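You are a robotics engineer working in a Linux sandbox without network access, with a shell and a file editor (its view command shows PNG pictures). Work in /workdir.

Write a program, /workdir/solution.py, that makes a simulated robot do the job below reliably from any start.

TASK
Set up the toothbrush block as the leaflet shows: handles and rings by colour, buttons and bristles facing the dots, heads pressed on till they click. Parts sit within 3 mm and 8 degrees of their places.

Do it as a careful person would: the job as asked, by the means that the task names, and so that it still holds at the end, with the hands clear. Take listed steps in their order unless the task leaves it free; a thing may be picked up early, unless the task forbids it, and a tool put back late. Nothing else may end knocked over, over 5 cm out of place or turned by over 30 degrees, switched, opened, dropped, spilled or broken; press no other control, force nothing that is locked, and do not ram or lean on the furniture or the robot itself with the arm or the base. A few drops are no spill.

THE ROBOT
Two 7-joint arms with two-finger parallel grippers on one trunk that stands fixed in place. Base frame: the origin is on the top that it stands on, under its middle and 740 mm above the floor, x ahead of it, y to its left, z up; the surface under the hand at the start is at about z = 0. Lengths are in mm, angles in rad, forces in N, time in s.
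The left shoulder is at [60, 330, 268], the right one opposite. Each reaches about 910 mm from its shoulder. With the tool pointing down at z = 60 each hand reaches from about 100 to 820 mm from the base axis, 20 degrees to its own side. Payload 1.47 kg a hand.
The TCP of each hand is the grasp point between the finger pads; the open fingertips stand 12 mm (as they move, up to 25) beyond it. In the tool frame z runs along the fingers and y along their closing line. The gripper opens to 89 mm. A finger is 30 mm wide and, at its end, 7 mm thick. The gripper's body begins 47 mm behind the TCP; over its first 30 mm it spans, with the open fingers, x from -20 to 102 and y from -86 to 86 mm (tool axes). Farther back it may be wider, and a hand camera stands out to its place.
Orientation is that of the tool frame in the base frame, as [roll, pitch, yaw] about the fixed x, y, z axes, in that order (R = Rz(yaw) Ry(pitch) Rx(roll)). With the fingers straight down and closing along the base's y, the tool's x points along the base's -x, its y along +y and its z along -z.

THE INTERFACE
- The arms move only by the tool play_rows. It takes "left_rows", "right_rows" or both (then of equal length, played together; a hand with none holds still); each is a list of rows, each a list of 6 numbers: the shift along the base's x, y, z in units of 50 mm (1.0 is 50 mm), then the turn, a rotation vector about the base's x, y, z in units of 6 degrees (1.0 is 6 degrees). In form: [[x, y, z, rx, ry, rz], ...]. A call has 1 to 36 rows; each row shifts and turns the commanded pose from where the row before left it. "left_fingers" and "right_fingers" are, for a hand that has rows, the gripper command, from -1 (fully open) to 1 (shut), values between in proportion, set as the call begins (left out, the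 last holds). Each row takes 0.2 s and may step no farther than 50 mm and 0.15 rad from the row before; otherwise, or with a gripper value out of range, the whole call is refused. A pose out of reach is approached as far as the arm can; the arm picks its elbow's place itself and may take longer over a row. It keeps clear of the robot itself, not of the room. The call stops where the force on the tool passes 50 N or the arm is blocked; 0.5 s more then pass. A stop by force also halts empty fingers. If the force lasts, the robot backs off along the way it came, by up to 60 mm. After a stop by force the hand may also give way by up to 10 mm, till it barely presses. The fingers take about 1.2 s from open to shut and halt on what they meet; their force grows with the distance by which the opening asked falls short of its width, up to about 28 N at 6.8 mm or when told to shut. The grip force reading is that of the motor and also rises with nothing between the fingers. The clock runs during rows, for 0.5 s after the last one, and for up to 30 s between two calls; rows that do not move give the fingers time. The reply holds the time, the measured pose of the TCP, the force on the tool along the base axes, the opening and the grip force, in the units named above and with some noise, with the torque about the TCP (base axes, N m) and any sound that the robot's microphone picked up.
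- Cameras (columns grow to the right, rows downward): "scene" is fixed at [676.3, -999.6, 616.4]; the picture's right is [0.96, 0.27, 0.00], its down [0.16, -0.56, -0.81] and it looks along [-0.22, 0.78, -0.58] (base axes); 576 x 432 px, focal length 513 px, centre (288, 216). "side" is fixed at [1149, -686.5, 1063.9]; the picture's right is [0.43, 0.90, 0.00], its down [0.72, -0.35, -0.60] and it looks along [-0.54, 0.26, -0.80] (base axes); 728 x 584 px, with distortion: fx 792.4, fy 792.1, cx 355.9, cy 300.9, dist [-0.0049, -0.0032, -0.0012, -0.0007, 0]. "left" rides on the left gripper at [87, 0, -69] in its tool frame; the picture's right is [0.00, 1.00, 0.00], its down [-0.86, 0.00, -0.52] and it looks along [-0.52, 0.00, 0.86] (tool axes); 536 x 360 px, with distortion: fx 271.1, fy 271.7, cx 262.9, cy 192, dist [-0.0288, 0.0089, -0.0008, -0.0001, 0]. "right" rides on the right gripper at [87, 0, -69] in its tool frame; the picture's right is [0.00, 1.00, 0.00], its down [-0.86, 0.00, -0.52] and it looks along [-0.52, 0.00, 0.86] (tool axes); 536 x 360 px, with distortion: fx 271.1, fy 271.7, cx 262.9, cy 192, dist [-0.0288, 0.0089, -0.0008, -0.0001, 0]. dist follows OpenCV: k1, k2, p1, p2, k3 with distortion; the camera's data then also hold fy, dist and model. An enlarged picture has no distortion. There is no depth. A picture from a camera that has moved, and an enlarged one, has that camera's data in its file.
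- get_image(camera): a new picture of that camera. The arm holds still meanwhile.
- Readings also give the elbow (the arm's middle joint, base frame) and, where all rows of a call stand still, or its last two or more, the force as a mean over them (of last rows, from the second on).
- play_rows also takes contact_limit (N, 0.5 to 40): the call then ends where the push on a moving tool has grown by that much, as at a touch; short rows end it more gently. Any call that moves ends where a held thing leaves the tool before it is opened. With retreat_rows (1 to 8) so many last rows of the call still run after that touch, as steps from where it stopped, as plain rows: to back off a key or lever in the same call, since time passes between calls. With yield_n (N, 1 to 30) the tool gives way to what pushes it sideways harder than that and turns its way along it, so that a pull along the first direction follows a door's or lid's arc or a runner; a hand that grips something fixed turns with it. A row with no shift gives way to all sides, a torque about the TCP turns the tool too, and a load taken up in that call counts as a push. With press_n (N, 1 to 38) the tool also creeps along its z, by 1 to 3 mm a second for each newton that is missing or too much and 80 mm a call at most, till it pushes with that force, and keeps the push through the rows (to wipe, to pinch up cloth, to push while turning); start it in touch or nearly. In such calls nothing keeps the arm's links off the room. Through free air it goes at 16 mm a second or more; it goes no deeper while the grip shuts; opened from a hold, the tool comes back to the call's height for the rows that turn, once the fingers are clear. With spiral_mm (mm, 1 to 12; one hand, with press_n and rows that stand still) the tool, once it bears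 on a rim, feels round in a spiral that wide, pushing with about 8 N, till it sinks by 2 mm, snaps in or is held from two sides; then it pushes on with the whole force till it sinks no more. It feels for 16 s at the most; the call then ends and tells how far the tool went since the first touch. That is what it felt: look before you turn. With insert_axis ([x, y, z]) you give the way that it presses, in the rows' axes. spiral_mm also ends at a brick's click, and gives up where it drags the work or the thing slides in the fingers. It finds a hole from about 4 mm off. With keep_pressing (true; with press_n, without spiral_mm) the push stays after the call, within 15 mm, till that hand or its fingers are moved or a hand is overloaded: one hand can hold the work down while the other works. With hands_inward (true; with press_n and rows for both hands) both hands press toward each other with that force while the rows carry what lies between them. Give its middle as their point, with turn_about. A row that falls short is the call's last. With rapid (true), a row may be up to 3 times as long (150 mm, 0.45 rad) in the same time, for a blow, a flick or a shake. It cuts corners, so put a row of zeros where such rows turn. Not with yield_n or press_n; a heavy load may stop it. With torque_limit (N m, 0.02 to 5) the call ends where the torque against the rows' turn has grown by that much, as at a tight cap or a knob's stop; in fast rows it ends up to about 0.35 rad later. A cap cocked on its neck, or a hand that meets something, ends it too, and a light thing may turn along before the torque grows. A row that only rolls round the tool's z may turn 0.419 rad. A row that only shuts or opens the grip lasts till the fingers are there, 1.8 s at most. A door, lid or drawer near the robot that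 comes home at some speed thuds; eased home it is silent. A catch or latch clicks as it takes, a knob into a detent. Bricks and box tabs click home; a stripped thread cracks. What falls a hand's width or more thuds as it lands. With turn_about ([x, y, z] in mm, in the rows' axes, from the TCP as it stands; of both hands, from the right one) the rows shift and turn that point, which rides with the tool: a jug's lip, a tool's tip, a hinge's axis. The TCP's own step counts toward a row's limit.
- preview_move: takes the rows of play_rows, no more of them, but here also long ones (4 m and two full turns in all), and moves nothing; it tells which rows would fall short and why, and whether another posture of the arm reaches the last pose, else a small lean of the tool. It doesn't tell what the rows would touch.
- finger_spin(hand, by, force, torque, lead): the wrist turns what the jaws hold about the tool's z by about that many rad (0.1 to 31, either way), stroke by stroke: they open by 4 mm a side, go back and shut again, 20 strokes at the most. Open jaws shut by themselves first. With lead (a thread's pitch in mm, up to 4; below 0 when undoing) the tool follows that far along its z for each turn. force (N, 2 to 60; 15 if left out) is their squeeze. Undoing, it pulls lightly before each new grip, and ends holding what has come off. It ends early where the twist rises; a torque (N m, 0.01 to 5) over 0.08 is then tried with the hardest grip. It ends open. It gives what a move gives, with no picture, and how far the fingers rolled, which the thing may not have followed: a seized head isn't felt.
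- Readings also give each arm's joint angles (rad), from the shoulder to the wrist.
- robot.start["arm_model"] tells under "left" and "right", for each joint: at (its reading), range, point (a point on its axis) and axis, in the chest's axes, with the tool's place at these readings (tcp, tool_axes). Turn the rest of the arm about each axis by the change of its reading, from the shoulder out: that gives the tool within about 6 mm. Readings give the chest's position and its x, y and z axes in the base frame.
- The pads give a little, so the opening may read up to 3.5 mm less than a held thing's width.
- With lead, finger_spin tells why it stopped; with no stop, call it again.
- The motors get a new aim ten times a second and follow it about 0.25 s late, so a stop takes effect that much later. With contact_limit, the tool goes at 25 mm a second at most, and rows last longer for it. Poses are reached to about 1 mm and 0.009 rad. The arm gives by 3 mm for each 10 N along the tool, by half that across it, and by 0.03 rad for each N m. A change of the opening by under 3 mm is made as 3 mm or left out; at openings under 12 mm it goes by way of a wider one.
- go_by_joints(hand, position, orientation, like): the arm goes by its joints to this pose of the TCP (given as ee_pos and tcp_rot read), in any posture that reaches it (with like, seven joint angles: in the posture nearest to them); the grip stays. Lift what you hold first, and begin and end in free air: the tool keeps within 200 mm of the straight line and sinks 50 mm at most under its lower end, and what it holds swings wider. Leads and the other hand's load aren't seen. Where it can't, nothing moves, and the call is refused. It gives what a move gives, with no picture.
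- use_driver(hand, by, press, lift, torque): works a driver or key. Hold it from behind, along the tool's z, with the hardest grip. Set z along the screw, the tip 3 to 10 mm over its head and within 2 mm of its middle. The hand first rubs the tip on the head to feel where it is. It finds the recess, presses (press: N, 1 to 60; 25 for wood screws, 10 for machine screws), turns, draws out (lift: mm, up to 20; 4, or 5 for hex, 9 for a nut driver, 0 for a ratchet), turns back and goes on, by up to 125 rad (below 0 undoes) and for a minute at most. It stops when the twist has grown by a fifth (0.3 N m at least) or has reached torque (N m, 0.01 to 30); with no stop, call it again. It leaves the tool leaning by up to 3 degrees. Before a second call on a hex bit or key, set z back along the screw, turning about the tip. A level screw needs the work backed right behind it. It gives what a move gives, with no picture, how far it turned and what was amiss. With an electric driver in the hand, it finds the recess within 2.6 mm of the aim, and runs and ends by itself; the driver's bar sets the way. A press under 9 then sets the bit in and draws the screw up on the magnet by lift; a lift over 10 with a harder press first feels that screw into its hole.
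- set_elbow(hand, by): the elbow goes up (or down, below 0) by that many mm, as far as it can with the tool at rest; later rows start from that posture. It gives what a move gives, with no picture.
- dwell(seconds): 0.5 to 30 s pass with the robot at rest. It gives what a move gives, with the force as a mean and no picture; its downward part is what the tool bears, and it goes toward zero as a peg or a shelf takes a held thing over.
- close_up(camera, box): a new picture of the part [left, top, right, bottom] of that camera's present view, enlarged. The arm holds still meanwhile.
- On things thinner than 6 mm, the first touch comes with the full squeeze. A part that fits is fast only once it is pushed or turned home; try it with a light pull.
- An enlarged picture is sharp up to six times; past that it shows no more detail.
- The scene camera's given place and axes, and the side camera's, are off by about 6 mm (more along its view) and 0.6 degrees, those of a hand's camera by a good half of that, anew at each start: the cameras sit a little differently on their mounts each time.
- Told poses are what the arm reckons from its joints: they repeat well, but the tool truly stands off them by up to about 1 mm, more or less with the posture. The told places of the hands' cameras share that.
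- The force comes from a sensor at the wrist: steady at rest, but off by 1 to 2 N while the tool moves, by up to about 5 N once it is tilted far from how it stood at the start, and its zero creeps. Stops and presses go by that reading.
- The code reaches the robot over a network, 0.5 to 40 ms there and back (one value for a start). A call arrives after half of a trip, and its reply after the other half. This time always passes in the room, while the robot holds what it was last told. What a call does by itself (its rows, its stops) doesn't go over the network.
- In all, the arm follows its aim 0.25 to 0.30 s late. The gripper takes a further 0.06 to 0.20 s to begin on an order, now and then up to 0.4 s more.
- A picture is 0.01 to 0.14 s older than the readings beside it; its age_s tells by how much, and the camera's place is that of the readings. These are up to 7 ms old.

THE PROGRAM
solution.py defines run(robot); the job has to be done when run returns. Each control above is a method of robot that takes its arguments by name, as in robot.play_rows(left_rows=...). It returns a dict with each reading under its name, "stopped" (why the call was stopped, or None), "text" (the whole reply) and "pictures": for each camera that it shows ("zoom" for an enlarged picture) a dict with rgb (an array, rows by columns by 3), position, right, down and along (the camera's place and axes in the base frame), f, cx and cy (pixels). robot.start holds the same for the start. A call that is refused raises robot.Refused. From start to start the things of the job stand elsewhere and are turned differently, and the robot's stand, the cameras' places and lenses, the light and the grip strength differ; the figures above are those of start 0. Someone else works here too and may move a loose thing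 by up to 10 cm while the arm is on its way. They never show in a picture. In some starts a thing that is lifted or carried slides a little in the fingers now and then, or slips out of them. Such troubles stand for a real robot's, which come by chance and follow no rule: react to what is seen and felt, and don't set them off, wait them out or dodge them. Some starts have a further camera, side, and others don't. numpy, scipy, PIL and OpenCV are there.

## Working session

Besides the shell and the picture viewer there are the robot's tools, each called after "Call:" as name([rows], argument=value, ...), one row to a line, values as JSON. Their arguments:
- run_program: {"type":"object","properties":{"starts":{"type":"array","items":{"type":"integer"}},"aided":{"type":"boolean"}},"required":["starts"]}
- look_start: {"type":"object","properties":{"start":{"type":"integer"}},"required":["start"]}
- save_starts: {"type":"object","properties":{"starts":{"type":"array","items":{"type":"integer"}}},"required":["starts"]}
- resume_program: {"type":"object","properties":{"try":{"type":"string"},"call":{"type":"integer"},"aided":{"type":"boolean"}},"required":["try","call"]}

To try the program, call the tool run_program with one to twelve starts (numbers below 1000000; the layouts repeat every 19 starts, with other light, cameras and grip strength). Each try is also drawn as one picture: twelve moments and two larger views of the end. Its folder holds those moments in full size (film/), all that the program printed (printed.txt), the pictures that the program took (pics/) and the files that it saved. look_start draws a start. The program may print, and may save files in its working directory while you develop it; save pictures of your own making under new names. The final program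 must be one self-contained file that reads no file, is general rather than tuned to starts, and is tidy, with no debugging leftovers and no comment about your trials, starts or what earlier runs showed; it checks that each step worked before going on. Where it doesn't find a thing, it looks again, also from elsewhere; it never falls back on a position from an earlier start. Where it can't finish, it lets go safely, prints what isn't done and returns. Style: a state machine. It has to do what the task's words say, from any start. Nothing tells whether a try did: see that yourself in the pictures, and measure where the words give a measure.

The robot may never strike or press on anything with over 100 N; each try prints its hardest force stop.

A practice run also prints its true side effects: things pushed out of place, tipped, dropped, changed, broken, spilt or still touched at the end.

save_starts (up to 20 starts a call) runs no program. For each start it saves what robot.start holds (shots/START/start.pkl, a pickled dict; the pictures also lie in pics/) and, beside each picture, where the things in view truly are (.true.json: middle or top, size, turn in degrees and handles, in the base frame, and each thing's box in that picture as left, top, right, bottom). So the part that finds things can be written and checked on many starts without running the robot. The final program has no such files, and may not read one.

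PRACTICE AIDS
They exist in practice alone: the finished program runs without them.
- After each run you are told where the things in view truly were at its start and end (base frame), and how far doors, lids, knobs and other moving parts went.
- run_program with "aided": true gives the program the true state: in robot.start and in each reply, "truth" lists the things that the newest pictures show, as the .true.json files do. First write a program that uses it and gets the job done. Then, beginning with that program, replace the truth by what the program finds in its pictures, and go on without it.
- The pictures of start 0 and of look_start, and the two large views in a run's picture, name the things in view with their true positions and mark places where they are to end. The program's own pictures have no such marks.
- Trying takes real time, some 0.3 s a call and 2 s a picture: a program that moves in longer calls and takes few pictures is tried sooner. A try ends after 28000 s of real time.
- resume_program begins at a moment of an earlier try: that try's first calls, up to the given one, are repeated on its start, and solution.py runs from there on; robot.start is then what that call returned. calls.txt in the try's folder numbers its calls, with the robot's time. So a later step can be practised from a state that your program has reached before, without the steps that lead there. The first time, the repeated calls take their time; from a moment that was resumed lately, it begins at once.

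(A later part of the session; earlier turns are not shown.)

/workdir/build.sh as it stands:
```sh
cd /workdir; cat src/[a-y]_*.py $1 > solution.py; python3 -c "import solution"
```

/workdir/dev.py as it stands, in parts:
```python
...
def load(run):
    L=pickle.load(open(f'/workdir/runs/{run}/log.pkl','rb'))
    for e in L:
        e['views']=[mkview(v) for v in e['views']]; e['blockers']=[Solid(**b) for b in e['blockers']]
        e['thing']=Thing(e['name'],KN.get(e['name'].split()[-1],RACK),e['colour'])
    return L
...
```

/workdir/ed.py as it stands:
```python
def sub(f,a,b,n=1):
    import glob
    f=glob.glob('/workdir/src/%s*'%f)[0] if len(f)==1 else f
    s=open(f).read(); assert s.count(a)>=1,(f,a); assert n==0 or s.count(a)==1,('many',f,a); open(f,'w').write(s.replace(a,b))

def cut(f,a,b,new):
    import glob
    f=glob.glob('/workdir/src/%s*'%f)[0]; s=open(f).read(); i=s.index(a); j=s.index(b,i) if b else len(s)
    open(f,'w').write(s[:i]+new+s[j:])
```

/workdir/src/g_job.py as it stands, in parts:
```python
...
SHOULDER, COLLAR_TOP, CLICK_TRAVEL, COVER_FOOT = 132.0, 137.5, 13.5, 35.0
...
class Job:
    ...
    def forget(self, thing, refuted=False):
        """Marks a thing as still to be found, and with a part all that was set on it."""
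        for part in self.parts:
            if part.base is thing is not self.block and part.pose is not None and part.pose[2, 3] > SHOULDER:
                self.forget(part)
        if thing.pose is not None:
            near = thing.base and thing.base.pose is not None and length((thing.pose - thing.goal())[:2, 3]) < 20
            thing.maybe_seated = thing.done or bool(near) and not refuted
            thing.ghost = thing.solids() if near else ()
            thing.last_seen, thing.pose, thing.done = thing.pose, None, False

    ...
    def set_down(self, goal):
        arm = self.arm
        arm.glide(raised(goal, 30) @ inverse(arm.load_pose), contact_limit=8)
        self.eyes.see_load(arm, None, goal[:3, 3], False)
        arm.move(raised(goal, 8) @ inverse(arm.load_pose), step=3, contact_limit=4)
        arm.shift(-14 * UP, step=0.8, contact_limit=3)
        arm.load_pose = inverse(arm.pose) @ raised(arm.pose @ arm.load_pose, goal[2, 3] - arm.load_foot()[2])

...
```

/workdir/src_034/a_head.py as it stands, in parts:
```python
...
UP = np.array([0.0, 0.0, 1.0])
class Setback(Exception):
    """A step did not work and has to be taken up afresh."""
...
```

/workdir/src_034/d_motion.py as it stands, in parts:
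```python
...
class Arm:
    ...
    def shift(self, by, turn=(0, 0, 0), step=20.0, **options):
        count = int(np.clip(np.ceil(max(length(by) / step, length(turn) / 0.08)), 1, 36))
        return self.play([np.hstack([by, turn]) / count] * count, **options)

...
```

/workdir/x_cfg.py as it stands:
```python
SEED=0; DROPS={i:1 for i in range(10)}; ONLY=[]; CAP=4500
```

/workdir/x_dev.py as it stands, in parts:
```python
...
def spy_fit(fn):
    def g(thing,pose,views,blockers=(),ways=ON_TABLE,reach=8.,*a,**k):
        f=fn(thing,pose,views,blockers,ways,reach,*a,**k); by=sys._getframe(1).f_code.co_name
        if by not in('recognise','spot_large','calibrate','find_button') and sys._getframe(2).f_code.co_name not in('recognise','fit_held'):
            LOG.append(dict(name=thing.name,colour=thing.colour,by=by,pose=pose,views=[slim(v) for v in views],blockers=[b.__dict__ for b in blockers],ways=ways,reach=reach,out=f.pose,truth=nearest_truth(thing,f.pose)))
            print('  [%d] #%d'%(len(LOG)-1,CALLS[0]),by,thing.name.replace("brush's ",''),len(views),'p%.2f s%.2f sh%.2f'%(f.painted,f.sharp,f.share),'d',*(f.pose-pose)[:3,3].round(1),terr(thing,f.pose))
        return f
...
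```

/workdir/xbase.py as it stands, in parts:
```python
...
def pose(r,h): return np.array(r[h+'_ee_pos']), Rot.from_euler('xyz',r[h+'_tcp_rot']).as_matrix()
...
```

Call:
run_program(starts=[112,115,118])

```text
start 112: the program ran to its end; ended at 1530 s after 880 calls; force stops 0; side effects: none; picture: runs/036_start112/film.png
truly, at the start (base frame, mm): toothbrush block middle [328.0, -269.0, 15.0], turned 29.0 degrees; teal toothbrush handle middle [142.0, -245.0, 79.0], turned -51.0 degrees; teal marker ring middle [446.0, -533.0, 3.0], turned 9.0 degrees; brush cover middle [397.0, -453.0, 18.0], turned -9.0 degrees; pink toothbrush handle middle [174.0, -91.0, 79.0], turned -74.0 degrees; pink marker ring middle [671.0, -509.0, 3.0], turned 47.0 degrees; brush cover middle [647.0, -243.0, 18.0], turned 27.0 degrees; rinsing beaker middle [738.0, -397.0, 43.0], turned -173.0 degrees; mint toothpaste tube middle [92.0, 71.0, 65.0], turned -126.0 degrees; brush head middle [470.0, -456.0, 44.0], turned -75.0 degrees; brush head middle [506.0, -492.0, 44.0], turned -10.0 degrees; leaflet middle [507.0, -23.0, 133.0], turned -36.0 degrees
truly, at the end (base frame, mm): toothbrush block middle [328.0, -269.0, 15.0], turned 29.0 degrees; teal toothbrush handle middle [243.0, -318.0, 86.0], turned 31.0 degrees; teal marker ring middle [243.0, -317.0, 142.0], turned -86.0 degrees; brush cover middle [243.0, -318.0, 198.0], turned -169.0 degrees; pink toothbrush handle middle [297.0, -287.0, 86.0], turned 31.0 degrees; pink marker ring middle [298.0, -287.0, 142.0], turned 77.0 degrees; brush cover middle [297.0, -287.0, 198.0], turned 95.0 degrees; rinsing beaker middle [405.0, -225.0, 50.0], turned 88.0 degrees; mint toothpaste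 tube middle [347.0, -259.0, 72.0], turned -150.0 degrees; brush head middle [297.0, -288.0, 179.0], turned 29.0 degrees; brush head middle [243.0, -318.0, 179.0], turned 32.0 degrees; leaflet middle [507.0, -23.0, 133.0], turned -36.0 degrees

start 115: the program ran to its end; ended at 1390 s after 767 calls; force stops 0; side effects: none; picture: runs/036_start115/film.png
truly, at the start (base frame, mm): toothbrush block middle [262.0, 82.0, 15.0], turned -129.0 degrees; teal toothbrush handle middle [165.0, 242.0, 79.0], turned -33.0 degrees; teal marker ring middle [83.0, -179.0, 3.0], turned -155.0 degrees; brush cover middle [390.0, -181.0, 18.0], turned -14.0 degrees; pink toothbrush handle middle [308.0, 378.0, 79.0], turned -91.0 degrees; pink marker ring middle [143.0, -187.0, 3.0], turned 36.0 degrees; brush cover middle [243.0, -425.0, 18.0], turned -105.0 degrees; rinsing beaker middle [310.0, -329.0, 43.0], turned -100.0 degrees; mint toothpaste tube middle [259.0, 316.0, 65.0], turned 90.0 degrees; brush head middle [209.0, -155.0, 44.0], turned -120.0 degrees; brush head middle [209.0, -205.0, 44.0], turned -55.0 degrees; leaflet middle [558.0, 59.0, 133.0], turned -92.0 degrees
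truly, at the end (base frame, mm): toothbrush block middle [262.0, 82.0, 15.0], turned -129.0 degrees; teal toothbrush handle middle [324.0, 158.0, 86.0], turned -128.0 degrees; teal marker ring middle [324.0, 158.0, 142.0], turned 119.0 degrees; brush cover middle [324.0, 158.0, 198.0], turned 58.0 degrees; pink toothbrush handle middle [285.0, 111.0, 86.0], turned -130.0 degrees; pink marker ring middle [285.0, 110.0, 142.0], turned -16.0 degrees; brush cover middle [285.0, 110.0, 198.0], turned 7.0 degrees; rinsing beaker middle [206.0, 14.0, 50.0], turned 88.0 degrees; mint toothpaste tube middle [248.0, 65.0, 72.0], turned 51.0 degrees; brush head middle [284.0, 111.0, 179.0], turned -129.0 degrees; brush head middle [324.0, 159.0, 179.0], turned -129.0 degrees; leaflet middle [558.0, 59.0, 133.0], turned -92.0 degrees

start 118: the program ran to its end; ended at 1840 s after 992 calls; force stops 0; side effects: none; picture: runs/036_start118/film.png
truly, at the start (base frame, mm): toothbrush block middle [348.0, 162.0, 15.0], turned 167.0 degrees; teal toothbrush handle middle [421.0, 325.0, 79.0], turned -98.0 degrees; teal marker ring middle [70.0, 189.0, 3.0], turned 128.0 degrees; brush cover middle [184.0, -7.0, 18.0], turned -149.0 degrees; pink toothbrush handle middle [526.0, 268.0, 79.0], turned -159.0 degrees; pink marker ring middle [121.0, -45.0, 3.0], turned -65.0 degrees; brush cover middle [281.0, -11.0, 18.0], turned 94.0 degrees; rinsing beaker middle [108.0, -129.0, 43.0], turned 15.0 degrees; mint toothpaste tube middle [300.0, 428.0, 65.0], turned 30.0 degrees; brush head middle [180.0, 96.0, 44.0], turned -165.0 degrees; brush head middle [144.0, 60.0, 44.0], turned -100.0 degrees; leaflet middle [555.0, -2.0, 133.0], turned -137.0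 degrees
truly, at the end (base frame, mm): toothbrush block middle [348.0, 162.0, 15.0], turned 167.0 degrees; teal toothbrush handle middle [443.0, 140.0, 86.0], turned 166.0 degrees; teal marker ring middle [442.0, 140.0, 142.0], turned -176.0 degrees; brush cover middle [383.0, 155.0, 198.0], turned -122.0 degrees; pink toothbrush handle middle [383.0, 154.0, 86.0], turned 167.0 degrees; pink marker ring middle [384.0, 154.0, 142.0], turned -118.0 degrees; brush cover middle [443.0, 139.0, 198.0], turned 109.0 degrees; rinsing beaker middle [262.0, 182.0, 50.0], turned -99.0 degrees; mint toothpaste tube middle [326.0, 167.0, 72.0], turned 168.0 degrees; brush head middle [384.0, 155.0, 179.0], turned 167.0 degrees; brush head middle [443.0, 141.0, 179.0], turned 168.0 degrees; leaflet middle [555.0, -2.0, 133.0], turned -137.0 degrees
```

```bash
cd /workdir; for r in runs/036_*; do echo == $r; grep -E '^(MOVE|[A-Z]+:|ORIENT|SURVEY|Not done|The block|Trace)' $r/printed.txt | cut -c1-110 | tr '\n' '|'; grep -m1 ^MEASURE $r/printed.txt; done
```

```text
== runs/036_start112
ORIENT  #0 0s|SURVEY  #16 67s|MOVE: teal handle 81|PLACE: the block is not where it was expected|ORIENT teal handle #95 228s|SURVEY teal handle #114 283s|MOVE: teal ring 32|PLACE: the teal handle is not where it was expected|REVIEW: the block is not where it was expected|ORIENT teal ring #252 506s|SURVEY teal ring #271 558s|MEASURE: the teal ring is not where it was expected|SURVEY teal ring #323 626s|MOVE: teal brush's cover 36|PLACE: the teal brush's head is not where it was expected|REVIEW: the block is not where it was expected|ORIENT teal brush's cover #593 1082s|SURVEY teal brush's cover #612 1132s|MEASURE: the teal brush's cover is not where it was expected|SURVEY teal brush's cover #662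 1199s|MEASURE: the teal brush's cover is not where it was expected|SURVEY teal brush's cover #694 1238s|The block is set up.|MEASURE  #57 160s
== runs/036_start115
ORIENT  #0 0s|SURVEY  #15 55s|MOVE: teal handle 86|PLACE: the block is not where it was expected|ORIENT teal handle #104 198s|SURVEY teal handle #122 239s|MOVE: pink handle 18|PLACE: the block is not where it was expected|ORIENT pink handle #192 367s|SURVEY pink handle #210 407s|MOVE: pink brush's head 71|PLACE: the pink ring is not where it was expected|REVIEW: the block is not where it was expected|ORIENT pink brush's head #456 834s|SURVEY pink brush's head #473 875s|The block is set up.|MEASURE  #65 129s
== runs/036_start118
ORIENT  #0 0s|SURVEY  #16 64s|MOVE: teal handle 31|PLACE: the block is not where it was expected|ORIENT teal handle #84 184s|SURVEY teal handle #103 235s|PLACE: the teal handle is not where it was expected|SURVEY teal handle #176 329s|MOVE: pink handle 16|PLACE: the block is not where it was expected|ORIENT pink handle #331 689s|SURVEY pink handle #350 739s|MOVE: teal brush's cover 45|PLACE: the teal brush's head is not where it was expected|REVIEW: the block is not where it was expected|ORIENT teal brush's cover #677 1261s|SURVEY teal brush's cover #699 1310s|MEASURE: the teal brush's cover is not where it was expected|SURVEY teal brush's cover #753 1383s|PICK: the pink brush's cover is not where it was expected|SURVEY pink brush's cover #854 1553s|The block is set up.|MEASURE  #45 113s
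```

```bash
cd /workdir && awk '/MOVE: teal ring/,/SURVEY teal ring #323/' runs/036_start112/printed.txt | grep -v spot_parts | cut -c1-170 | head -50; echo; awk "/MOVE: teal brush's cover/,/SURVEY teal brush's cover #694/" runs/036_start112/printed.txt | grep -v -e spot_parts -e confirm | cut -c1-170 | head -50
```

```text
MOVE: teal ring 32
PICK teal ring #214 450s
  [173] #217 touch_up teal ring 1 p0.76 s0.89 sh1.00 d 0.2 0.0 0.0 @447.1 -532.1 3.0 y-0.2 t0.0
  [174] #219 touch_up teal ring 1 p0.86 s0.89 sh1.00 d -1.1 -0.6 0.0 @446.0 -532.7 3.0 y-0.2 t0.0
    #224 move {'contact_limit': 3} [446.0, -532.7, 25.6] F [-0.5, 0.0, 0.5] w 28.7 stopped in row 7 (right hand): TOUCH 
    #225 grasp  [446.1, -532.7, 25.9] F [-0.2, -0.3, 0.9] w 20.3  
PLACE teal ring #227 466s
  [175] #231 fit_held teal ring 1 p0.56 s0.86 sh1.00 d -0.1 0.3 -0.6 @250.2 -368.7 198.0 y136.2 t0.5
  [176] #231 see_held teal ring 1 p0.56 s0.86 sh1.00 d -0.1 0.3 -0.6 @250.2 -368.7 198.0 y136.2 t0.5
  [177] #231 see_load teal handle 1 p0.06 s0.00 sh0.55 d -0.0 -0.0 0.0 @250.0 -368.8 86.0 y46.2 t0.0
PLACE: the teal handle is not where it was expected
RECOVER teal ring #231 472s
    #232 put_back  [250.2, -368.8, 221.3] F [-0.4, -0.1, 0.1] w 20.3  
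  [178] #237 fit_held teal ring 1 p0.60 s0.98 sh1.00 d 0.1 -0.4 0.5 @249.3 -367.4 228.9 y136.2 t0.4
  [179] #237 see_held teal ring 1 p0.60 s0.98 sh1.00 d 0.1 -0.4 0.5 @249.3 -367.4 228.9 y136.2 t0.4
    #238 move {'contact_limit': 4} [250.0, -368.9, 228.3] F [-0.6, -0.1, 0.1] w 19.9  
    #240 let_go  [249.5, -368.7, 214.2] F [-0.4, -0.2, 0.0] w 29.0  {'heard': 'thud'}
REVIEW teal ring #243 497s
  [180] #244 confirm block 1 p0.12 s0.06 sh0.57 d 0.2 6.5 0.0 @319.8 -292.4 15.0 y45.0 t0.0
  [181] #246 confirm block 2 p0.10 s0.09 sh0.81 d 1.1 -0.6 -0.0 @320.7 -299.5 15.0 y44.6 t0.0
  [182] #248 confirm block 3 p0.11 s0.08 sh0.84 d 0.5 -0.7 -0.0 @320.1 -299.6 15.0 y44.4 t0.0
REVIEW: the block is not where it was expected
RECOVER teal ring #248 504s
ORIENT teal ring #252 506s
SURVEY teal ring #271 558s
MEASURE teal ring #271 559s
  [183] #274 measure teal handle 1 p0.94 s0.99 sh0.63 d -0.4 -1.5 -0.0 @243.0 -318.3 86.0 y31.6 t0.1
  [184] #277 measure teal handle 2 p0.86 s0.87 sh0.82 d -0.0 0.1 -0.9 @242.9 -317.8 85.1 y31.5 t0.2
  seat [-1.  -0.8  0. ] y1.7 State.MEASURE
MEASURE teal handle #277 569s
  [185] #279 measure teal ring 1 p0.52 s0.60 sh1.00 d 2.8 3.2 0.0 @245.7 -314.6 142.0 y31.1 t0.4
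  [186] #281 measure teal ring 2 p0.42 s0.63 sh0.65 d -2.0 -2.7 -4.2 @243.3 -317.8 137.7 y31.8 t11.4
MEASURE: the teal ring is not where it was expected
RECOVER teal ring #281 575s
REVIEW teal ring #283 576s
  [187] #284 confirm block 1 p0.81 s0.85 sh0.80 d 0.1 -0.3 -0.1 @328.8 -268.8 14.9 y29.4 t0.0
  [188] #287 confirm beaker 1 p0.86 s0.82 sh1.00 d -1.1 -0.6 0.1 @739.7 -395.3 42.7 y0.5 t0.0
  [189] #304 confirm tube 1 p0.79 s0.89 sh1.00 d 0.9 -2.4 0.0 @91.3 71.2 64.9 y-126.6 t0.0
  [190] #310 confirm pink cover 1 p0.98 s0.93 sh1.00 d -3.2 -2.9 -0.0 @647.5 -241.3 18.0 y-0.0 t0.0
  [191] #313 confirm teal cover 1 p1.00 s0.97 sh1.00 d 0.0 0.5 -0.0 @398.2 -451.9 18.0 y-1.0 t0.0
  [192] #314 confirm pink head 1 p0.80 s0.79 sh1.00 d -0.3 0.2 -0.0 @470.6 -455.5 44.3 y-78.7 t0.0
  [193] #315 confirm teal head 1 p0.85 s0.83 sh1.00 d -0.1 0.3 -0.0 @506.9 -491.2 44.3 y-9.0 t0.0
  [194] #318 confirm pink ring 1 p0.80 s0.71 sh1.00 d -0.2 0.7 0.0 @672.9 -507.8 3.0 y0.1 t1.9
  [195] #321 confirm pink handle 1 p0.89 s0.89 sh0.87 d 0.4 0.4 0.0 @297.7 -285.7 86.0 y29.9 t0.0
  [196] #323 confirm teal handle 1 p0.89 s0.94 sh0.87 d 0.5 -0.1 0.0 @243.4 -317.9 86.0 y31.0 t0.0
SURVEY teal ring #323 626s

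MOVE: teal brush's cover 36
PICK teal brush's cover #552 1023s
  [310] #555 touch_up teal cover 1 p0.94 s0.91 sh1.00 d -0.1 -0.1 0.0 @398.3 -452.3 18.0 y1.9 t0.0
  [311] #557 touch_up teal cover 1 p1.00 s0.99 sh1.00 d -0.2 0.4 0.0 @398.1 -451.8 18.0 y1.9 t0.0
    #566 grasp  [397.9, -451.1, 36.7] F [-0.6, 0.4, 0.2] w 26.9  
PLACE teal brush's cover #568 1041s
  [312] #572 fit_held teal cover 2 p0.64 s0.39 sh1.00 d -0.0 0.1 -0.2 @217.7 -291.6 251.3 y22.2 t0.2
  [313] #572 fit_held teal cover 2 p0.77 s0.40 sh0.91 d -0.0 -0.0 2.0 @217.7 -291.7 255.5 y22.2 t0.1
  [314] #572 fit_held teal cover 2 p0.78 s0.36 sh0.94 d -0.0 -0.1 0.4 @217.7 -291.8 255.9 y22.2 t0.1
  [315] #572 fit_held teal cover 2 p0.83 s0.44 sh0.93 d -0.0 0.0 -1.2 @217.7 -291.6 256.3 y22.2 t0.1
  [316] #572 fit_held teal cover 2 p0.98 s0.91 sh1.00 d -0.0 0.4 1.5 @217.7 -291.3 261.0 y22.2 t0.1
  [317] #572 fit_held teal cover 2 p0.98 s0.91 sh1.00 d -0.0 0.4 -0.2 @217.7 -291.3 261.3 y22.2 t0.1
  [318] #572 fit_held teal cover 2 p0.98 s0.90 sh1.00 d -0.0 0.4 -1.9 @217.7 -291.3 261.6 y22.2 t0.1
  [319] #572 fit_held teal cover 2 p0.78 s0.50 sh0.88 d 0.0 -0.1 0.2 @217.7 -291.7 265.7 y22.2 t0.3
  [320] #572 fit_held teal cover 2 p0.78 s0.45 sh1.00 d 0.0 0.1 -1.2 @217.7 -291.5 266.3 y22.2 t0.2
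  [321] #572 see_held teal cover 2 p0.98 s0.91 sh1.00 d -0.0 0.4 -0.2 @217.7 -291.3 261.3 y22.2 t0.1
  [322] #572 see_load teal head 2 p0.25 s0.19 sh1.00 d -0.1 -0.2 0.0 @218.5 -292.9 178.8 y32.3 t0.0
PLACE: the teal brush's head is not where it was expected
RECOVER teal brush's cover #572 1047s
    #573 put_back  [217.3, -291.1, 280.3] F [-0.2, 0.2, 0.0] w 26.9  
  [323] #578 fit_held teal cover 2 p0.60 s0.34 sh1.00 d -0.0 0.1 0.7 @217.8 -291.3 282.1 y22.2 t0.1
  [324] #578 fit_held teal cover 2 p0.71 s0.38 sh1.00 d 0.0 0.1 1.5 @217.8 -291.3 284.9 y22.2 t0.1
  [325] #578 fit_held teal cover 2 p0.80 s0.37 sh1.00 d 0.0 0.0 0.7 @217.8 -291.3 286.1 y22.2 t0.1
  [326] #578 fit_held teal cover 2 p0.93 s0.56 sh1.00 d -0.0 0.1 0.5 @217.8 -291.2 287.8 y22.2 t0.1
  [327] #578 fit_held teal cover 2 p0.97 s0.88 sh1.00 d -0.0 0.4 1.8 @217.8 -291.0 291.1 y22.2 t0.1
  [328] #578 fit_held teal cover 2 p0.97 s0.87 sh1.00 d -0.0 0.4 0.1 @217.8 -291.0 291.5 y22.2 t0.1
  [329] #578 fit_held teal cover 2 p0.97 s0.87 sh1.00 d -0.0 0.4 -1.6 @217.8 -291.0 291.8 y22.2 t0.1
  [330] #578 fit_held teal cover 2 p0.85 s0.56 sh1.00 d 0.0 -0.0 0.8 @217.8 -291.4 296.2 y22.2 t0.1
  [331] #578 fit_held teal cover 2 p0.84 s0.52 sh1.00 d 0.0 -0.0 -0.8 @217.8 -291.4 296.6 y22.2 t0.1
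  [332] #578 see_held teal cover 2 p0.97 s0.87 sh1.00 d -0.0 0.4 0.1 @217.8 -291.0 291.5 y22.2 t0.1
    #579 move {'contact_limit': 4} [217.5, -291.5, 287.4] F [-0.5, 0.2, 0.2] w 26.9  
    #581 let_go  [217.1, -290.9, 273.0] F [-0.6, 0.4, 0.1] w 35.7  {'heard': 'thud'}
REVIEW teal brush's cover #584 1073s
REVIEW: the block is not where it was expected
RECOVER teal brush's cover #589 1079s
ORIENT teal brush's cover #593 1082s
SURVEY teal brush's cover #612 1132s
MEASURE teal brush's cover #612 1132s
  [336] #614 measure teal head 1 p0.65 s0.85 sh1.00 d 0.7 -0.8 0.0 @243.9 -317.5 178.8 y31.2 t0.8
  [337] #617 measure teal head 2 p0.58 s0.83 sh1.00 d 0.1 -0.4 1.2 @244.0 -318.0 180.0 y32.5 t0.8
  [338] #620 measure teal handle 1 p0.96 s0.89 sh0.61 d 1.1 -1.9 0.0 @244.0 -317.6 86.0 y30.6 t0.4
  [339] #622 measure teal handle 2 p0.91 s0.85 sh0.61 d -0.0 -0.3 -0.2 @243.8 -317.6 85.9 y30.6 t0.7
  seat [-0.1  0.5  0. ] y3.1/1.2 State.MEASURE
MEASURE teal brush's head #622 1152s
  [340] #624 measure teal cover 1 p0.34 s0.20 sh1.00 d -15.7 16.7 0.0 @227.9 -300.1 197.5 y-0.0 t1.3
MEASURE: the teal brush's cover is not where it was expected
RECOVER teal brush's cover #624 1154s
REVIEW teal brush's cover #628 1156s
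SURVEY teal brush's cover #662 1199s
MEASURE teal brush's cover #665 1205s
```

```bash
cd /workdir && cat > e.py <<'E'
from ed import *
sub('g','''            if part.base is thing is not self.block and part.pose is not None and part.pose[2, 3] > SHOULDER:
                self.forget(part)
''','''            aloft = part.pose is not None and part.pose[2, 3] > SHOULDER
            if part.base is thing is not self.block and aloft and part is not self.arm.load:
                self.forget(part)
''')
sub('g','''        arm.shift(-14 * UP, step=0.8, contact_limit=3)
        arm.load_pose''','''        if not arm.shift(-20 * UP, step=0.8, contact_limit=3):
            raise Setback(f"nothing bears the {arm.load.name}")
        arm.load_pose''')
E
python3 e.py; sed -i "s/if by not in('recognise','spot_large','calibrate','find_button')/if by not in('recognise','spot_large','calibrate','find_button','fit_held')/" x_dev.py
grep -B7 -A3 -E "^(PLACE: the teal handle|PICK: the pink)" runs/036_start118/printed.txt | grep -v fit_held | cut -c1-170
```

```text
  plan left 0.9 (100, 26.5, 10, 0, None, 9) lean 0 [ 0.  -0.4  0.   2.2 -0.   1.3  1.1] [ 0.5 -0.2  0.   2.  -0.   1.3 -0.1] 
PICK teal handle #107 245s
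  [70] #110 touch_up teal handle 1 p0.79 s0.94 sh1.00 d -0.0 -0.5 0.0 @421.5 324.4 79.0 y-97.8 t0.0
  [71] #112 touch_up teal handle 1 p0.75 s0.88 sh1.00 d 0.4 0.3 0.0 @421.9 324.7 79.0 y-97.8 t0.0
    #119 grasp  [422.7, 324.2, 113.6] F [-0.5, 0.2, 0.3] w 26.8  
PLACE teal handle #121 262s
    #122 <genexpr>  [442.4, 233.3, 296.9] F [-1.7, -4.4, -0.6] w 0.0 stopped (left hand): the held thing left the tool {'heard': 'thud'}
PLACE: the teal handle is not where it was expected
RECOVER teal handle #122 264s
REVIEW teal handle #124 266s
  [72] #125 confirm block 1 p0.89 s0.97 sh1.00 d -0.2 0.4 -0.1 @347.7 162.8 14.9 y167.3 t0.0
--
  [515] #826 measure pink cover 1 p0.80 s0.72 sh1.00 d 0.4 -0.3 0.0 @183.9 -6.6 18.0 y-0.1 t0.5
  [516] #828 measure pink cover 2 p0.89 s0.86 sh1.00 d 0.5 -0.3 0.4 @184.3 -6.8 18.4 y-1.8 t0.5
MAKE_PLAN pink brush's cover #828 1522s
  plan left 0.8 (22, 27, 9, 0, None, 9) lean 0 [ 1.2 -0.4  0.   2.4 -0.   1.1 -0. ] [ 0.5 -0.4  0.   2.3 -0.   1.3 -0.1] 
PICK pink brush's cover #828 1523s
  [517] #831 touch_up pink cover 1 p0.77 s0.94 sh1.00 d -0.3 0.1 0.0 @184.1 -6.7 18.0 y-1.8 t0.0
  [518] #833 touch_up pink cover 1 p0.26 s0.08 sh1.00 d -3.2 1.1 0.0 @180.9 -5.6 18.0 y-1.8 t0.0
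PICK: the pink brush's cover is not where it was expected
RECOVER pink brush's cover #833 1531s
REVIEW pink brush's cover #837 1534s
  [519] #838 confirm block 1 p0.96 s0.96 sh0.67 d 0.4 1.3 0.0 @348.4 163.1 15.0 y167.4 t0.0
```

```bash
cd /workdir && sh build.sh "x_dev.py x_cfg.py x_drop.py"
```

```text
(no output)
```

Call:
run_program(starts=[119,120,121,122])

```text
start 119: the program ran to its end; ended at 3432 s after 1440 calls; force stops 0; side effects: none; picture: runs/037_start119/film.png
truly, at the start (base frame, mm): toothbrush block middle [301.0, -307.0, 15.0], turned 40.0 degrees; teal toothbrush handle middle [159.0, -174.0, 79.0], turned 15.0 degrees; teal marker ring middle [552.0, -552.0, 13.0], turned -130.0 degrees; brush cover middle [337.0, -413.0, 18.0], turned 97.0 degrees; pink toothbrush handle middle [95.0, -132.0, 79.0], turned -83.0 degrees; pink marker ring middle [412.0, -684.0, 3.0], turned 116.0 degrees; brush cover middle [698.0, -366.0, 18.0], turned 32.0 degrees; rinsing beaker middle [577.0, -690.0, 43.0], turned 63.0 degrees; mint toothpaste tube middle [261.0, -92.0, 65.0], turned -59.0 degrees; brush head middle [469.0, -456.0, 44.0], turned -75.0 degrees; brush head middle [505.0, -492.0, 44.0], turned -10.0 degrees; leaflet middle [532.0, -91.0, 133.0], turned -62.0 degrees
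truly, at the end (base frame, mm): toothbrush block middle [301.0, -307.0, 15.0], turned 40.0 degrees; teal toothbrush handle middle [226.0, -370.0, 86.0], turned 42.0 degrees; teal marker ring middle [226.0, -370.0, 142.0], turned -11.0 degrees; brush cover middle [337.0, -413.0, 18.0], turned 97.0 degrees; pink toothbrush handle middle [273.0, -330.0, 86.0], turned 37.0 degrees; pink marker ring middle [274.0, -331.0, 142.0], turned 146.0 degrees; brush cover middle [684.0, -235.0, 17.0], turned 8.0 degrees; rinsing beaker middle [577.0, -690.0, 43.0], turned 63.0 degrees; mint toothpaste tube middle [261.0, -92.0, 65.0], turned -59.0 degrees; brush head middle [265.0, -378.0, 35.0], turned 41.0 degrees; brush head middle [226.0, -370.0, 179.0], turned 44.0 degrees; leaflet middle [532.0, -91.0, 133.0], turned -62.0 degrees

start 120: the program ran to its end; ended at 2563 s after 1394 calls; force stops 0; side effects: none; picture: runs/037_start120/film.png
truly, at the start (base frame, mm): toothbrush block middle [358.0, -178.0, 15.0], turned -51.0 degrees; teal toothbrush handle middle [134.0, -93.0, 79.0], turned -49.0 degrees; teal marker ring middle [397.0, -438.0, 3.0], turned 35.0 degrees; brush cover middle [640.0, -344.0, 18.0], turned 106.0 degrees; pink toothbrush handle middle [129.0, -184.0, 79.0], turned -67.0 degrees; pink marker ring middle [620.0, -433.0, 3.0], turned -25.0 degrees; brush cover middle [485.0, -172.0, 18.0], turned -156.0 degrees; rinsing beaker middle [552.0, -249.0, 43.0], turned -163.0 degrees; mint toothpaste tube middle [207.0, -41.0, 65.0], turned -68.0 degrees; brush head middle [470.0, -385.0, 44.0], turned -75.0 degrees; brush head middle [506.0, -421.0, 44.0], turned -10.0 degrees; leaflet middle [573.0, 19.0, 133.0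], turned -34.0 degrees
truly, at the end (base frame, mm): toothbrush block middle [358.0, -178.0, 15.0], turned -51.0 degrees; teal toothbrush handle middle [296.0, -101.0, 86.0], turned -55.0 degrees; teal marker ring middle [296.0, -101.0, 142.0], turned 9.0 degrees; brush cover middle [336.0, -150.0, 198.0], turned 14.0 degrees; pink toothbrush handle middle [336.0, -150.0, 86.0], turned -52.0 degrees; pink marker ring middle [336.0, -150.0, 142.0], turned -12.0 degrees; brush cover middle [296.0, -102.0, 198.0], turned -73.0 degrees; rinsing beaker middle [413.0, -247.0, 50.0], turned -117.0 degrees; mint toothpaste tube middle [371.0, -196.0, 72.0], turned -55.0 degrees; brush head middle [296.0, -102.0, 179.0], turned -57.0 degrees; brush head middle [335.0, -150.0, 179.0], turned -52.0 degrees; leaflet middle [573.0, 19.0, 133.0], turned -34.0 degrees

start 121: the program ran to its end; ended at 1180 s after 687 calls; force stops 0; side effects: none; picture: runs/037_start121/film.png
truly, at the start (base frame, mm): toothbrush block middle [306.0, 354.0, 15.0], turned 163.0 degrees; teal toothbrush handle middle [458.0, 477.0, 79.0], turned -99.0 degrees; teal marker ring middle [110.0, 61.0, 13.0], turned -131.0 degrees; brush cover middle [20.0, 189.0, 18.0], turned -1.0 degrees; pink toothbrush handle middle [501.0, 430.0, 79.0], turned -141.0 degrees; pink marker ring middle [42.0, 69.0, 9.0], turned -9.0 degrees; brush cover middle [314.0, -2.0, 18.0], turned 69.0 degrees; rinsing beaker middle [166.0, 241.0, 43.0], turned 147.0 degrees; mint toothpaste tube middle [361.0, 531.0, 65.0], turned 128.0 degrees; brush head middle [180.0, 167.0, 44.0], turned -165.0 degrees; brush head middle [144.0, 131.0, 44.0], turned -100.0 degrees; leaflet middle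 [596.0, 191.0, 133.0], turned -145.0 degrees
truly, at the end (base frame, mm):

start 122: the program ran to its end; ended at 2730 s after 1556 calls; force stops 0; side effects: ts paste was dropped, not set down; ts handle2 was dropped, not set down; ts handle1 was dropped, not set down; picture: runs/037_start122/film.png
truly, at the start (base frame, mm): toothbrush block middle [431.0, -253.0, 15.0], turned 144.0 degrees; teal toothbrush handle middle [207.0, -257.0, 79.0], turned -35.0 degrees; teal marker ring middle [751.0, -400.0, 3.0], turned -60.0 degrees; brush cover middle [331.0, -365.0, 18.0], turned -2.0 degrees; pink toothbrush handle middle [273.0, -148.0, 79.0], turned -39.0 degrees; pink marker ring middle [687.0, -497.0, 3.0], turned 152.0 degrees; brush cover middle [418.0, -558.0, 18.0], turned 140.0 degrees; rinsing beaker middle [379.0, -453.0, 43.0], turned -128.0 degrees; mint toothpaste tube middle [153.0, -82.0, 65.0], turned -74.0 degrees; brush head middle [505.0, -421.0, 44.0], turned -75.0 degrees; brush head middle [541.0, -457.0, 44.0], turned -10.0 degrees; leaflet middle [588.0, -40.0, 133.0], turned -51.0 degrees
truly, at the end (base frame, mm): toothbrush block middle [431.0, -253.0, 15.0], turned 144.0 degrees; teal toothbrush handle middle [511.0, -311.0, 86.0], turned 141.0 degrees; teal marker ring middle [511.0, -311.0, 142.0], turned 115.0 degrees; brush cover middle [510.0, -312.0, 198.0], turned -94.0 degrees; pink toothbrush handle middle [381.0, -416.0, 14.0], turned -84.0 degrees; pink marker ring middle [687.0, -497.0, 3.0], turned 152.0 degrees; brush cover middle [418.0, -558.0, 18.0], turned 140.0 degrees; rinsing beaker middle [360.0, -202.0, 50.0], turned 71.0 degrees; mint toothpaste tube middle [413.0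, -240.0, 72.0], turned 145.0 degrees; brush head middle [505.0, -421.0, 44.0], turned -75.0 degrees; brush head middle [511.0, -310.0, 179.0], turned 142.0 degrees; leaflet middle [588.0, -40.0, 133.0], turned -51.0 degrees
```

```bash
cd /workdir; for r in runs/037_*; do echo == $r; grep -E '^([A-Z]+:|DRAG|Not done|The block|\w+Error|Keyb)' $r/printed.txt | sed -e "s/brush's //g" -e 's/is not where it was expected/lost/' -e 's/\[.*//' | cut -c1-90 | uniq -c | sed 's/^ *1 //; s/^ *//' | tr '\n' '|'; echo; done
```

```text
== runs/037_start119
DROP: teal handle travel |PLACE: the teal handle lost|MEASURE: the teal handle lost|DROP: pink handle travel |PLACE: the pink handle lost|DROP: teal ring lift |PLACE: the teal ring lost|DROP: pink ring lineup |PLACE: the pink ring lost|DROP: teal head travel |PLACE: the teal head lost|DRAG teal head #531 869s|DROP: pink head over |PLACE: the pink head lost|MEASURE: the pink head lost|SURVEY: not found: pink head|MEASURE: the pink head lost|SKIP: pink head|SKIP: pink cover|SURVEY: not found: pink head|DROP: teal cover lift |PLACE: the teal cover lost|KeyboardInterrupt: dev cap|
== runs/037_start120
PLACE: the teal handle lost|DROP: pink handle over |PLACE: the pink handle lost|DROP: teal ring travel |PLACE: the teal ring lost|DROP: pink ring lineup |PLACE: the pink ring lost|DROP: teal head travel |PLACE: the teal head lost|DROP: pink head over |PLACE: the pink head lost|MEASURE: the pink head lost|PICK: the pink head lost|DROP: teal cover over |PLACE: the teal cover lost|DROP: pink cover travel |PLACE: the pink cover lost|DROP: tube travel |PLACE: the tube lost|PICK: the tube lost|PICK: the right arm finds no clear way|DROP: beaker lift |PLACE: the beaker lost|The block is set up.|
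== runs/037_start121
DROP: teal handle travel |PLACE: the teal handle lost|DROP: pink handle over |PLACE: the pink handle lost|2 MEASURE: the pink handle lost|DROP: teal ring lift |PLACE: the teal ring lost|PICK: the left arm finds no clear way|73 REVIEW: the arms stand in each other's way|Not done: teal ring, pink ring, teal head, pink head, teal cover, pink cover, tube, beaker|
== runs/037_start122
DROP: teal handle travel |PLACE: the teal handle lost|PLACE: the teal handle does not go into its seat|DROP: pink handle travel |PLACE: the pink handle lost|DRAG pink handle #422 678s|DRAG: there is no way to get at the pink handle|DRAG pink handle #454 725s|DRAG: there is no way to get at the pink handle|DRAG pink handle #487 779s|DRAG: there is no way to get at the pink handle|DRAG pink handle #520 827s|DRAG: there is no way to get at the pink handle|DRAG pink handle #553 878s|DRAG: there is no way to get at the pink handle|DRAG pink handle #586 928s|DRAG: there is no way to get at the pink handle|DRAG pink handle #619 977s|DRAG: there is no way to get at the pink handle|DRAG pink handle #652 1028s|DRAG: there is no way to get at the pink handle|SKIP: pink handle|SKIP: pink ring|SKIP: pink head|SKIP: pink cover|DROP: teal ring lift |PLACE: the teal ring lost|DROP: teal head travel |PLACE: the teal head lost|DRAG teal cover #931 1474s|DROP: teal cover travel |PLACE: the teal cover lost|DROP: tube travel |PLACE: the tube lost|DROP: beaker travel |PLACE: the beaker lost|PLACE: the beaker does not go into its seat|PLACE: the beaker lost|The block is set up.|
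```

```bash
cd /workdir && awk '/DROP: teal ring/,/REVIEW: the arms/' runs/037_start121/printed.txt | grep -v -e confirm -e spot_parts | cut -c1-190 | head -40; tail -n +425 runs/037_start121/calls.txt | head -5; tail -3 runs/037_start121/calls.txt
```

```text
DROP: teal ring lift [113.  58. 182.]
    #389 place  [110.3, 67.4, 207.6] F [-0.7, 0.7, 0.6] w 31.9  {'heard': 'thud'}
    #391 place  [110.3, 67.7, 222.3] F [-0.7, 0.6, 0.4] w 0.0  
PLACE: the teal ring is not where it was expected
RECOVER teal ring #391 779s
REVIEW teal ring #393 781s
SURVEY teal ring #414 805s
MEASURE teal ring #418 811s
  [195] #420 measure teal ring 1 p0.88 s0.93 sh1.00 d -2.0 -2.2 -0.0 @-34.7 -155.6 10.0 y0.0 t0.8
  [196] #426 measure teal ring 2 p0.90 s0.94 sh1.00 d -4.7 1.2 -7.9 @-39.4 -154.4 2.1 y-1.4 t0.2
MAKE_PLAN teal ring #426 824s
  plan left 5.6 (4.3, 20, 1.7, 10, None, 5) lean 35 [1.5 0.1 0.  2.1 0.7 1.  1.3] [0.  0.1 0.  1.9 0.  1.7 0. ] 
PICK teal ring #426 830s
PICK: the left arm finds no clear way
RECOVER teal ring #429 838s
REVIEW teal ring #431 839s
REVIEW: the arms stand in each other's way
425 811.9 s go_by_joints
426 812.2 s close_up
427 821.3 s go_by_joints
428 824.4 s go_by_joints
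429 825.9 s go_by_joints
684 1177.5 s go_by_joints
685 1179.2 s play_rows
686 1180.0 s play_rows
```

View /workdir/runs/037_start121/film.png

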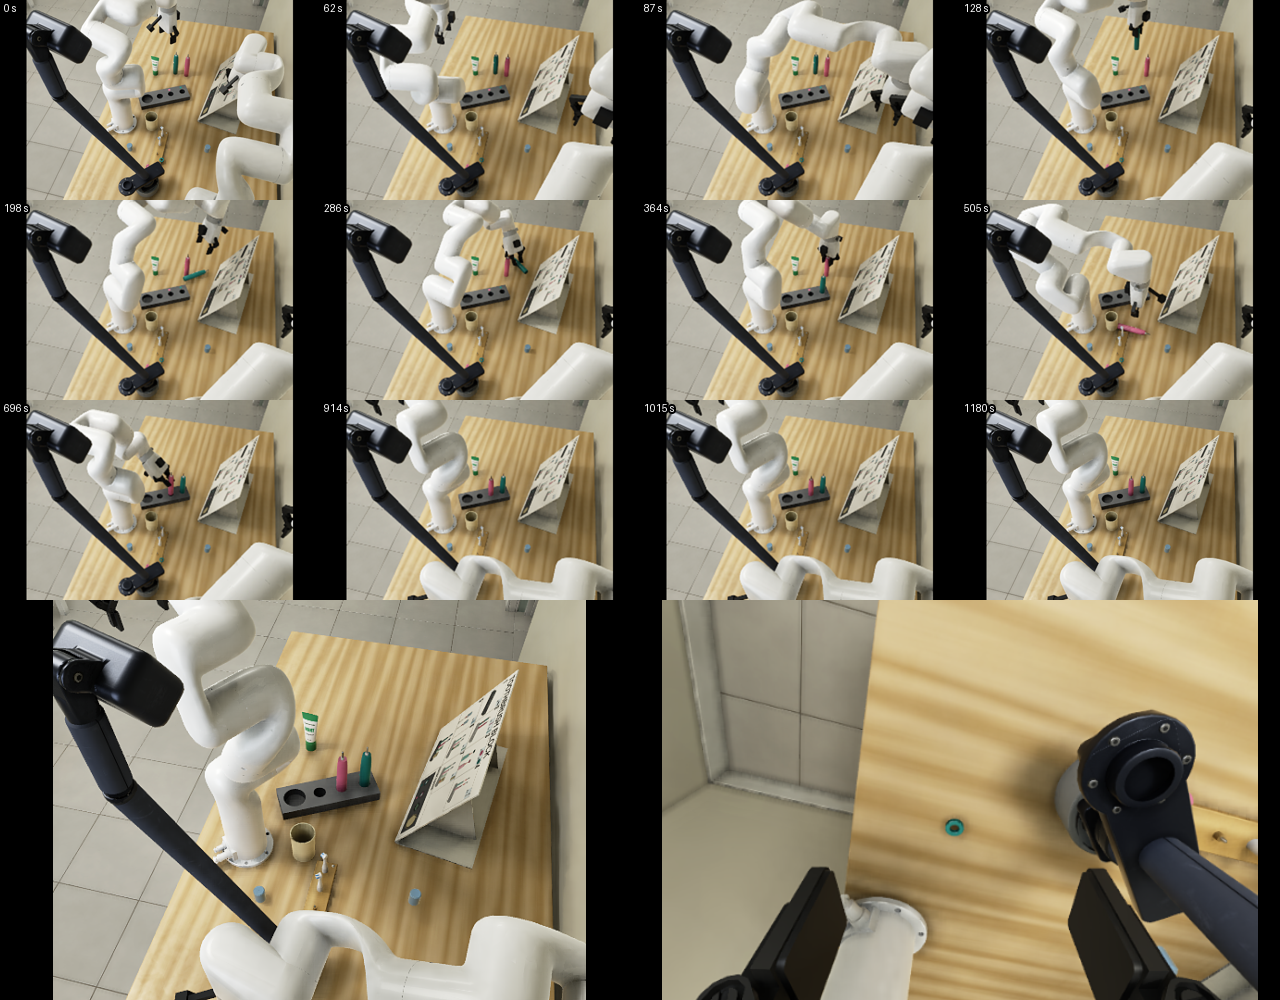

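Call:
save_starts(starts=[121])

```text
shots/121: start.pkl, pics/000_scene.true.json, pics/000_right.true.json, pics/000_left.true.json, pics/000_side.true.json
```

```bash
cd /workdir && sed -n 412,445p runs/037_start121/calls.txt | tr '\n' ';'; ls runs/037_start121/pics | sort -n | tail -12; cat sim.py | head -60
```

```text
412 791.0 s go_by_joints;413 791.3 s close_up;414 791.7 s close_up;415 793.9 s go_by_joints;416 796.3 s go_by_joints;417 796.6 s get_image;418 797.0 s close_up;419 799.3 s go_by_joints;420 799.6 s close_up;421 803.5 s go_by_joints;422 805.6 s go_by_joints;423 808.5 s go_by_joints;424 809.8 s go_by_joints;425 811.9 s go_by_joints;426 812.2 s close_up;427 821.3 s go_by_joints;428 824.4 s go_by_joints;429 825.9 s go_by_joints;430 826.7 s play_rows;431 827.5 s play_rows;432 830.1 s go_by_joints;433 831.7 s go_by_joints;434 832.0 s close_up;435 832.5 s close_up;436 832.9 s close_up;437 835.6 s go_by_joints;438 837.3 s go_by_joints;439 837.6 s close_up;440 840.0 s go_by_joints;441 841.4 s go_by_joints;442 841.7 s close_up;443 843.8 s go_by_joints;444 844.1 s close_up;445 844.5 s close_up;493_zoom.json
493_zoom.png
501_zoom.json
501_zoom.png
503_zoom.json
503_zoom.png
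505_zoom.json
505_zoom.png
508_zoom.json
508_zoom.png
515_zoom.json
515_zoom.png
from dev import *
import types,traceback
class Fake:
    class Refused(Exception): pass
    def __init__(s,n): s.start=start(n)
def setj(arm,j): arm.joints=np.array(j); arm.pose=arm.chain.forward(j)[0][0]
def swing(self,j): setj(self,j); LEGS[0]+=1
LEGS=[0]; Arm.swing=swing
def setup(n,cal0=True):
    job=Job(Fake(n)); T=max((truth(n),truth((n+19)%38)),key=len); used=[]
    for th in [job.block,job.leaflet,*job.parts]:
        key=th.name.split()[-1]
        c=[t for t in T if t['name'].endswith(key) and t not in used and (key not in('handle','ring') or t['name'].startswith(th.colour))]
        if not c: print(n,'missing',th.name); continue
        t=c[0]; used.append(t); th.pose=tthing(t).pose
        if key=='leaflet': th.pose[2,3]=0
        elif key!='block': th.pose=settled(th,th.pose)
    if n%19==7: job.parts[3].pose=np.load('ring7.npy')
    a,b=[h.pose[:3,3] for h in job.heads]
    G=[upright(*p[:2],0,azimuth_of(q-p)) for p,q in((a,b),(b,a))]
    job.rack.pose=min(G,key=lambda P:abs(wrapped(yaw_of(P)-yaw_of(job.leaflet.pose))))
    for arm in job.arms:
        setj(arm,arm.chain.solve(raised(arm.pose,350-arm.pose[2,3])[None])[0][0])
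    job.room.fence(job.leaflet); job.room.choose_rests()
    def cal(arm,block):
        vs=[]
        for _ in range(4): job.eyes.face(arm,block,vs,elevation=68*DEG); vs.append(eye(arm))
        arm.calibrated=True
    job.eyes.calibrate=cal
    if cal0: job.take_up(job.block)
    return job
def eye(arm): return types.SimpleNamespace(eye=(arm.pose@LENS)[:3,3])
def look(job,part):
    job.eyes.face(job.arm,part); v=eye(job.arm); s=[]
    s.append(in_sight(job.arm.pose[None],part.corners(),job.room.solids(job.arm,[part]),89).mean())
    job.eyes.face(job.arm,part,[v]); w=eye(job.arm)
    s.append(in_sight(job.arm.pose[None],part.corners(),job.room.solids(job.arm,[part]),89).mean())
    ang=np.arccos(unit(v.eye-part.middle())@unit(w.eye-part.middle()))/DEG
    return '' if min(s)>.45 and ang>30 else '(look %.1f %.0f)'%(min(s),ang)
def lift(job,arm):
    tops=[CRUISE]+[p.corners()[:,2].max()+25 for p in job.parts if p.pose is not None]
    rise=max(tops)+6-carried(arm.pose[None],finger_balls(arm.opening))[0][:,2].min()
    setj(arm,arm.chain.solve(raised(arm.pose,max(rise,0))[None],arm.joints)[0][0]); arm.opening=89
def do(job,part):
    out=''
    for k in range(9):
        job.part=part; job.take_up(part,part.base); out+=look(job,part)
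        if job.make_plan() is State.DRAG:
            tool,over,way=job.planner.to_drag(job.arm,part); job.room.travel(job.arm,over); part.pose=shifted(part.pose,.6*way); out+='D%.0f>'%(180-tilt_of(tool)/DEG); continue
        p=job.plan; arm=p.arm
        out+='%s%d/%.0f/%.1f'%(arm.name[0].upper(),[h is p.hold for h in part.kind.holds].index(True),180-tilt_of(p.grip)/DEG,p.cost)
        job.room.travel(arm,p.over_part); arm.opening=p.hold.width; arm.load,arm.load_pose=part,inverse(p.grip)
        job.room.travel(arm,p.over_goal); arm.load=None; part.pose=p.goal
        setj(arm,arm.chain.solve((p.goal@p.grip)[None],arm.joints)[0][0]); arm.opening=p.hold.opening; lift(job,arm)
        if p.base: break
        out+='>'
    else: raise Setback('endless '+out)
    out+=look(job,part)
    if part.kind is HEAD:
        home,over=job.planner.to_press(arm,part); job.room.travel(arm,over); part.pose=part.base.pose@part.seat
```

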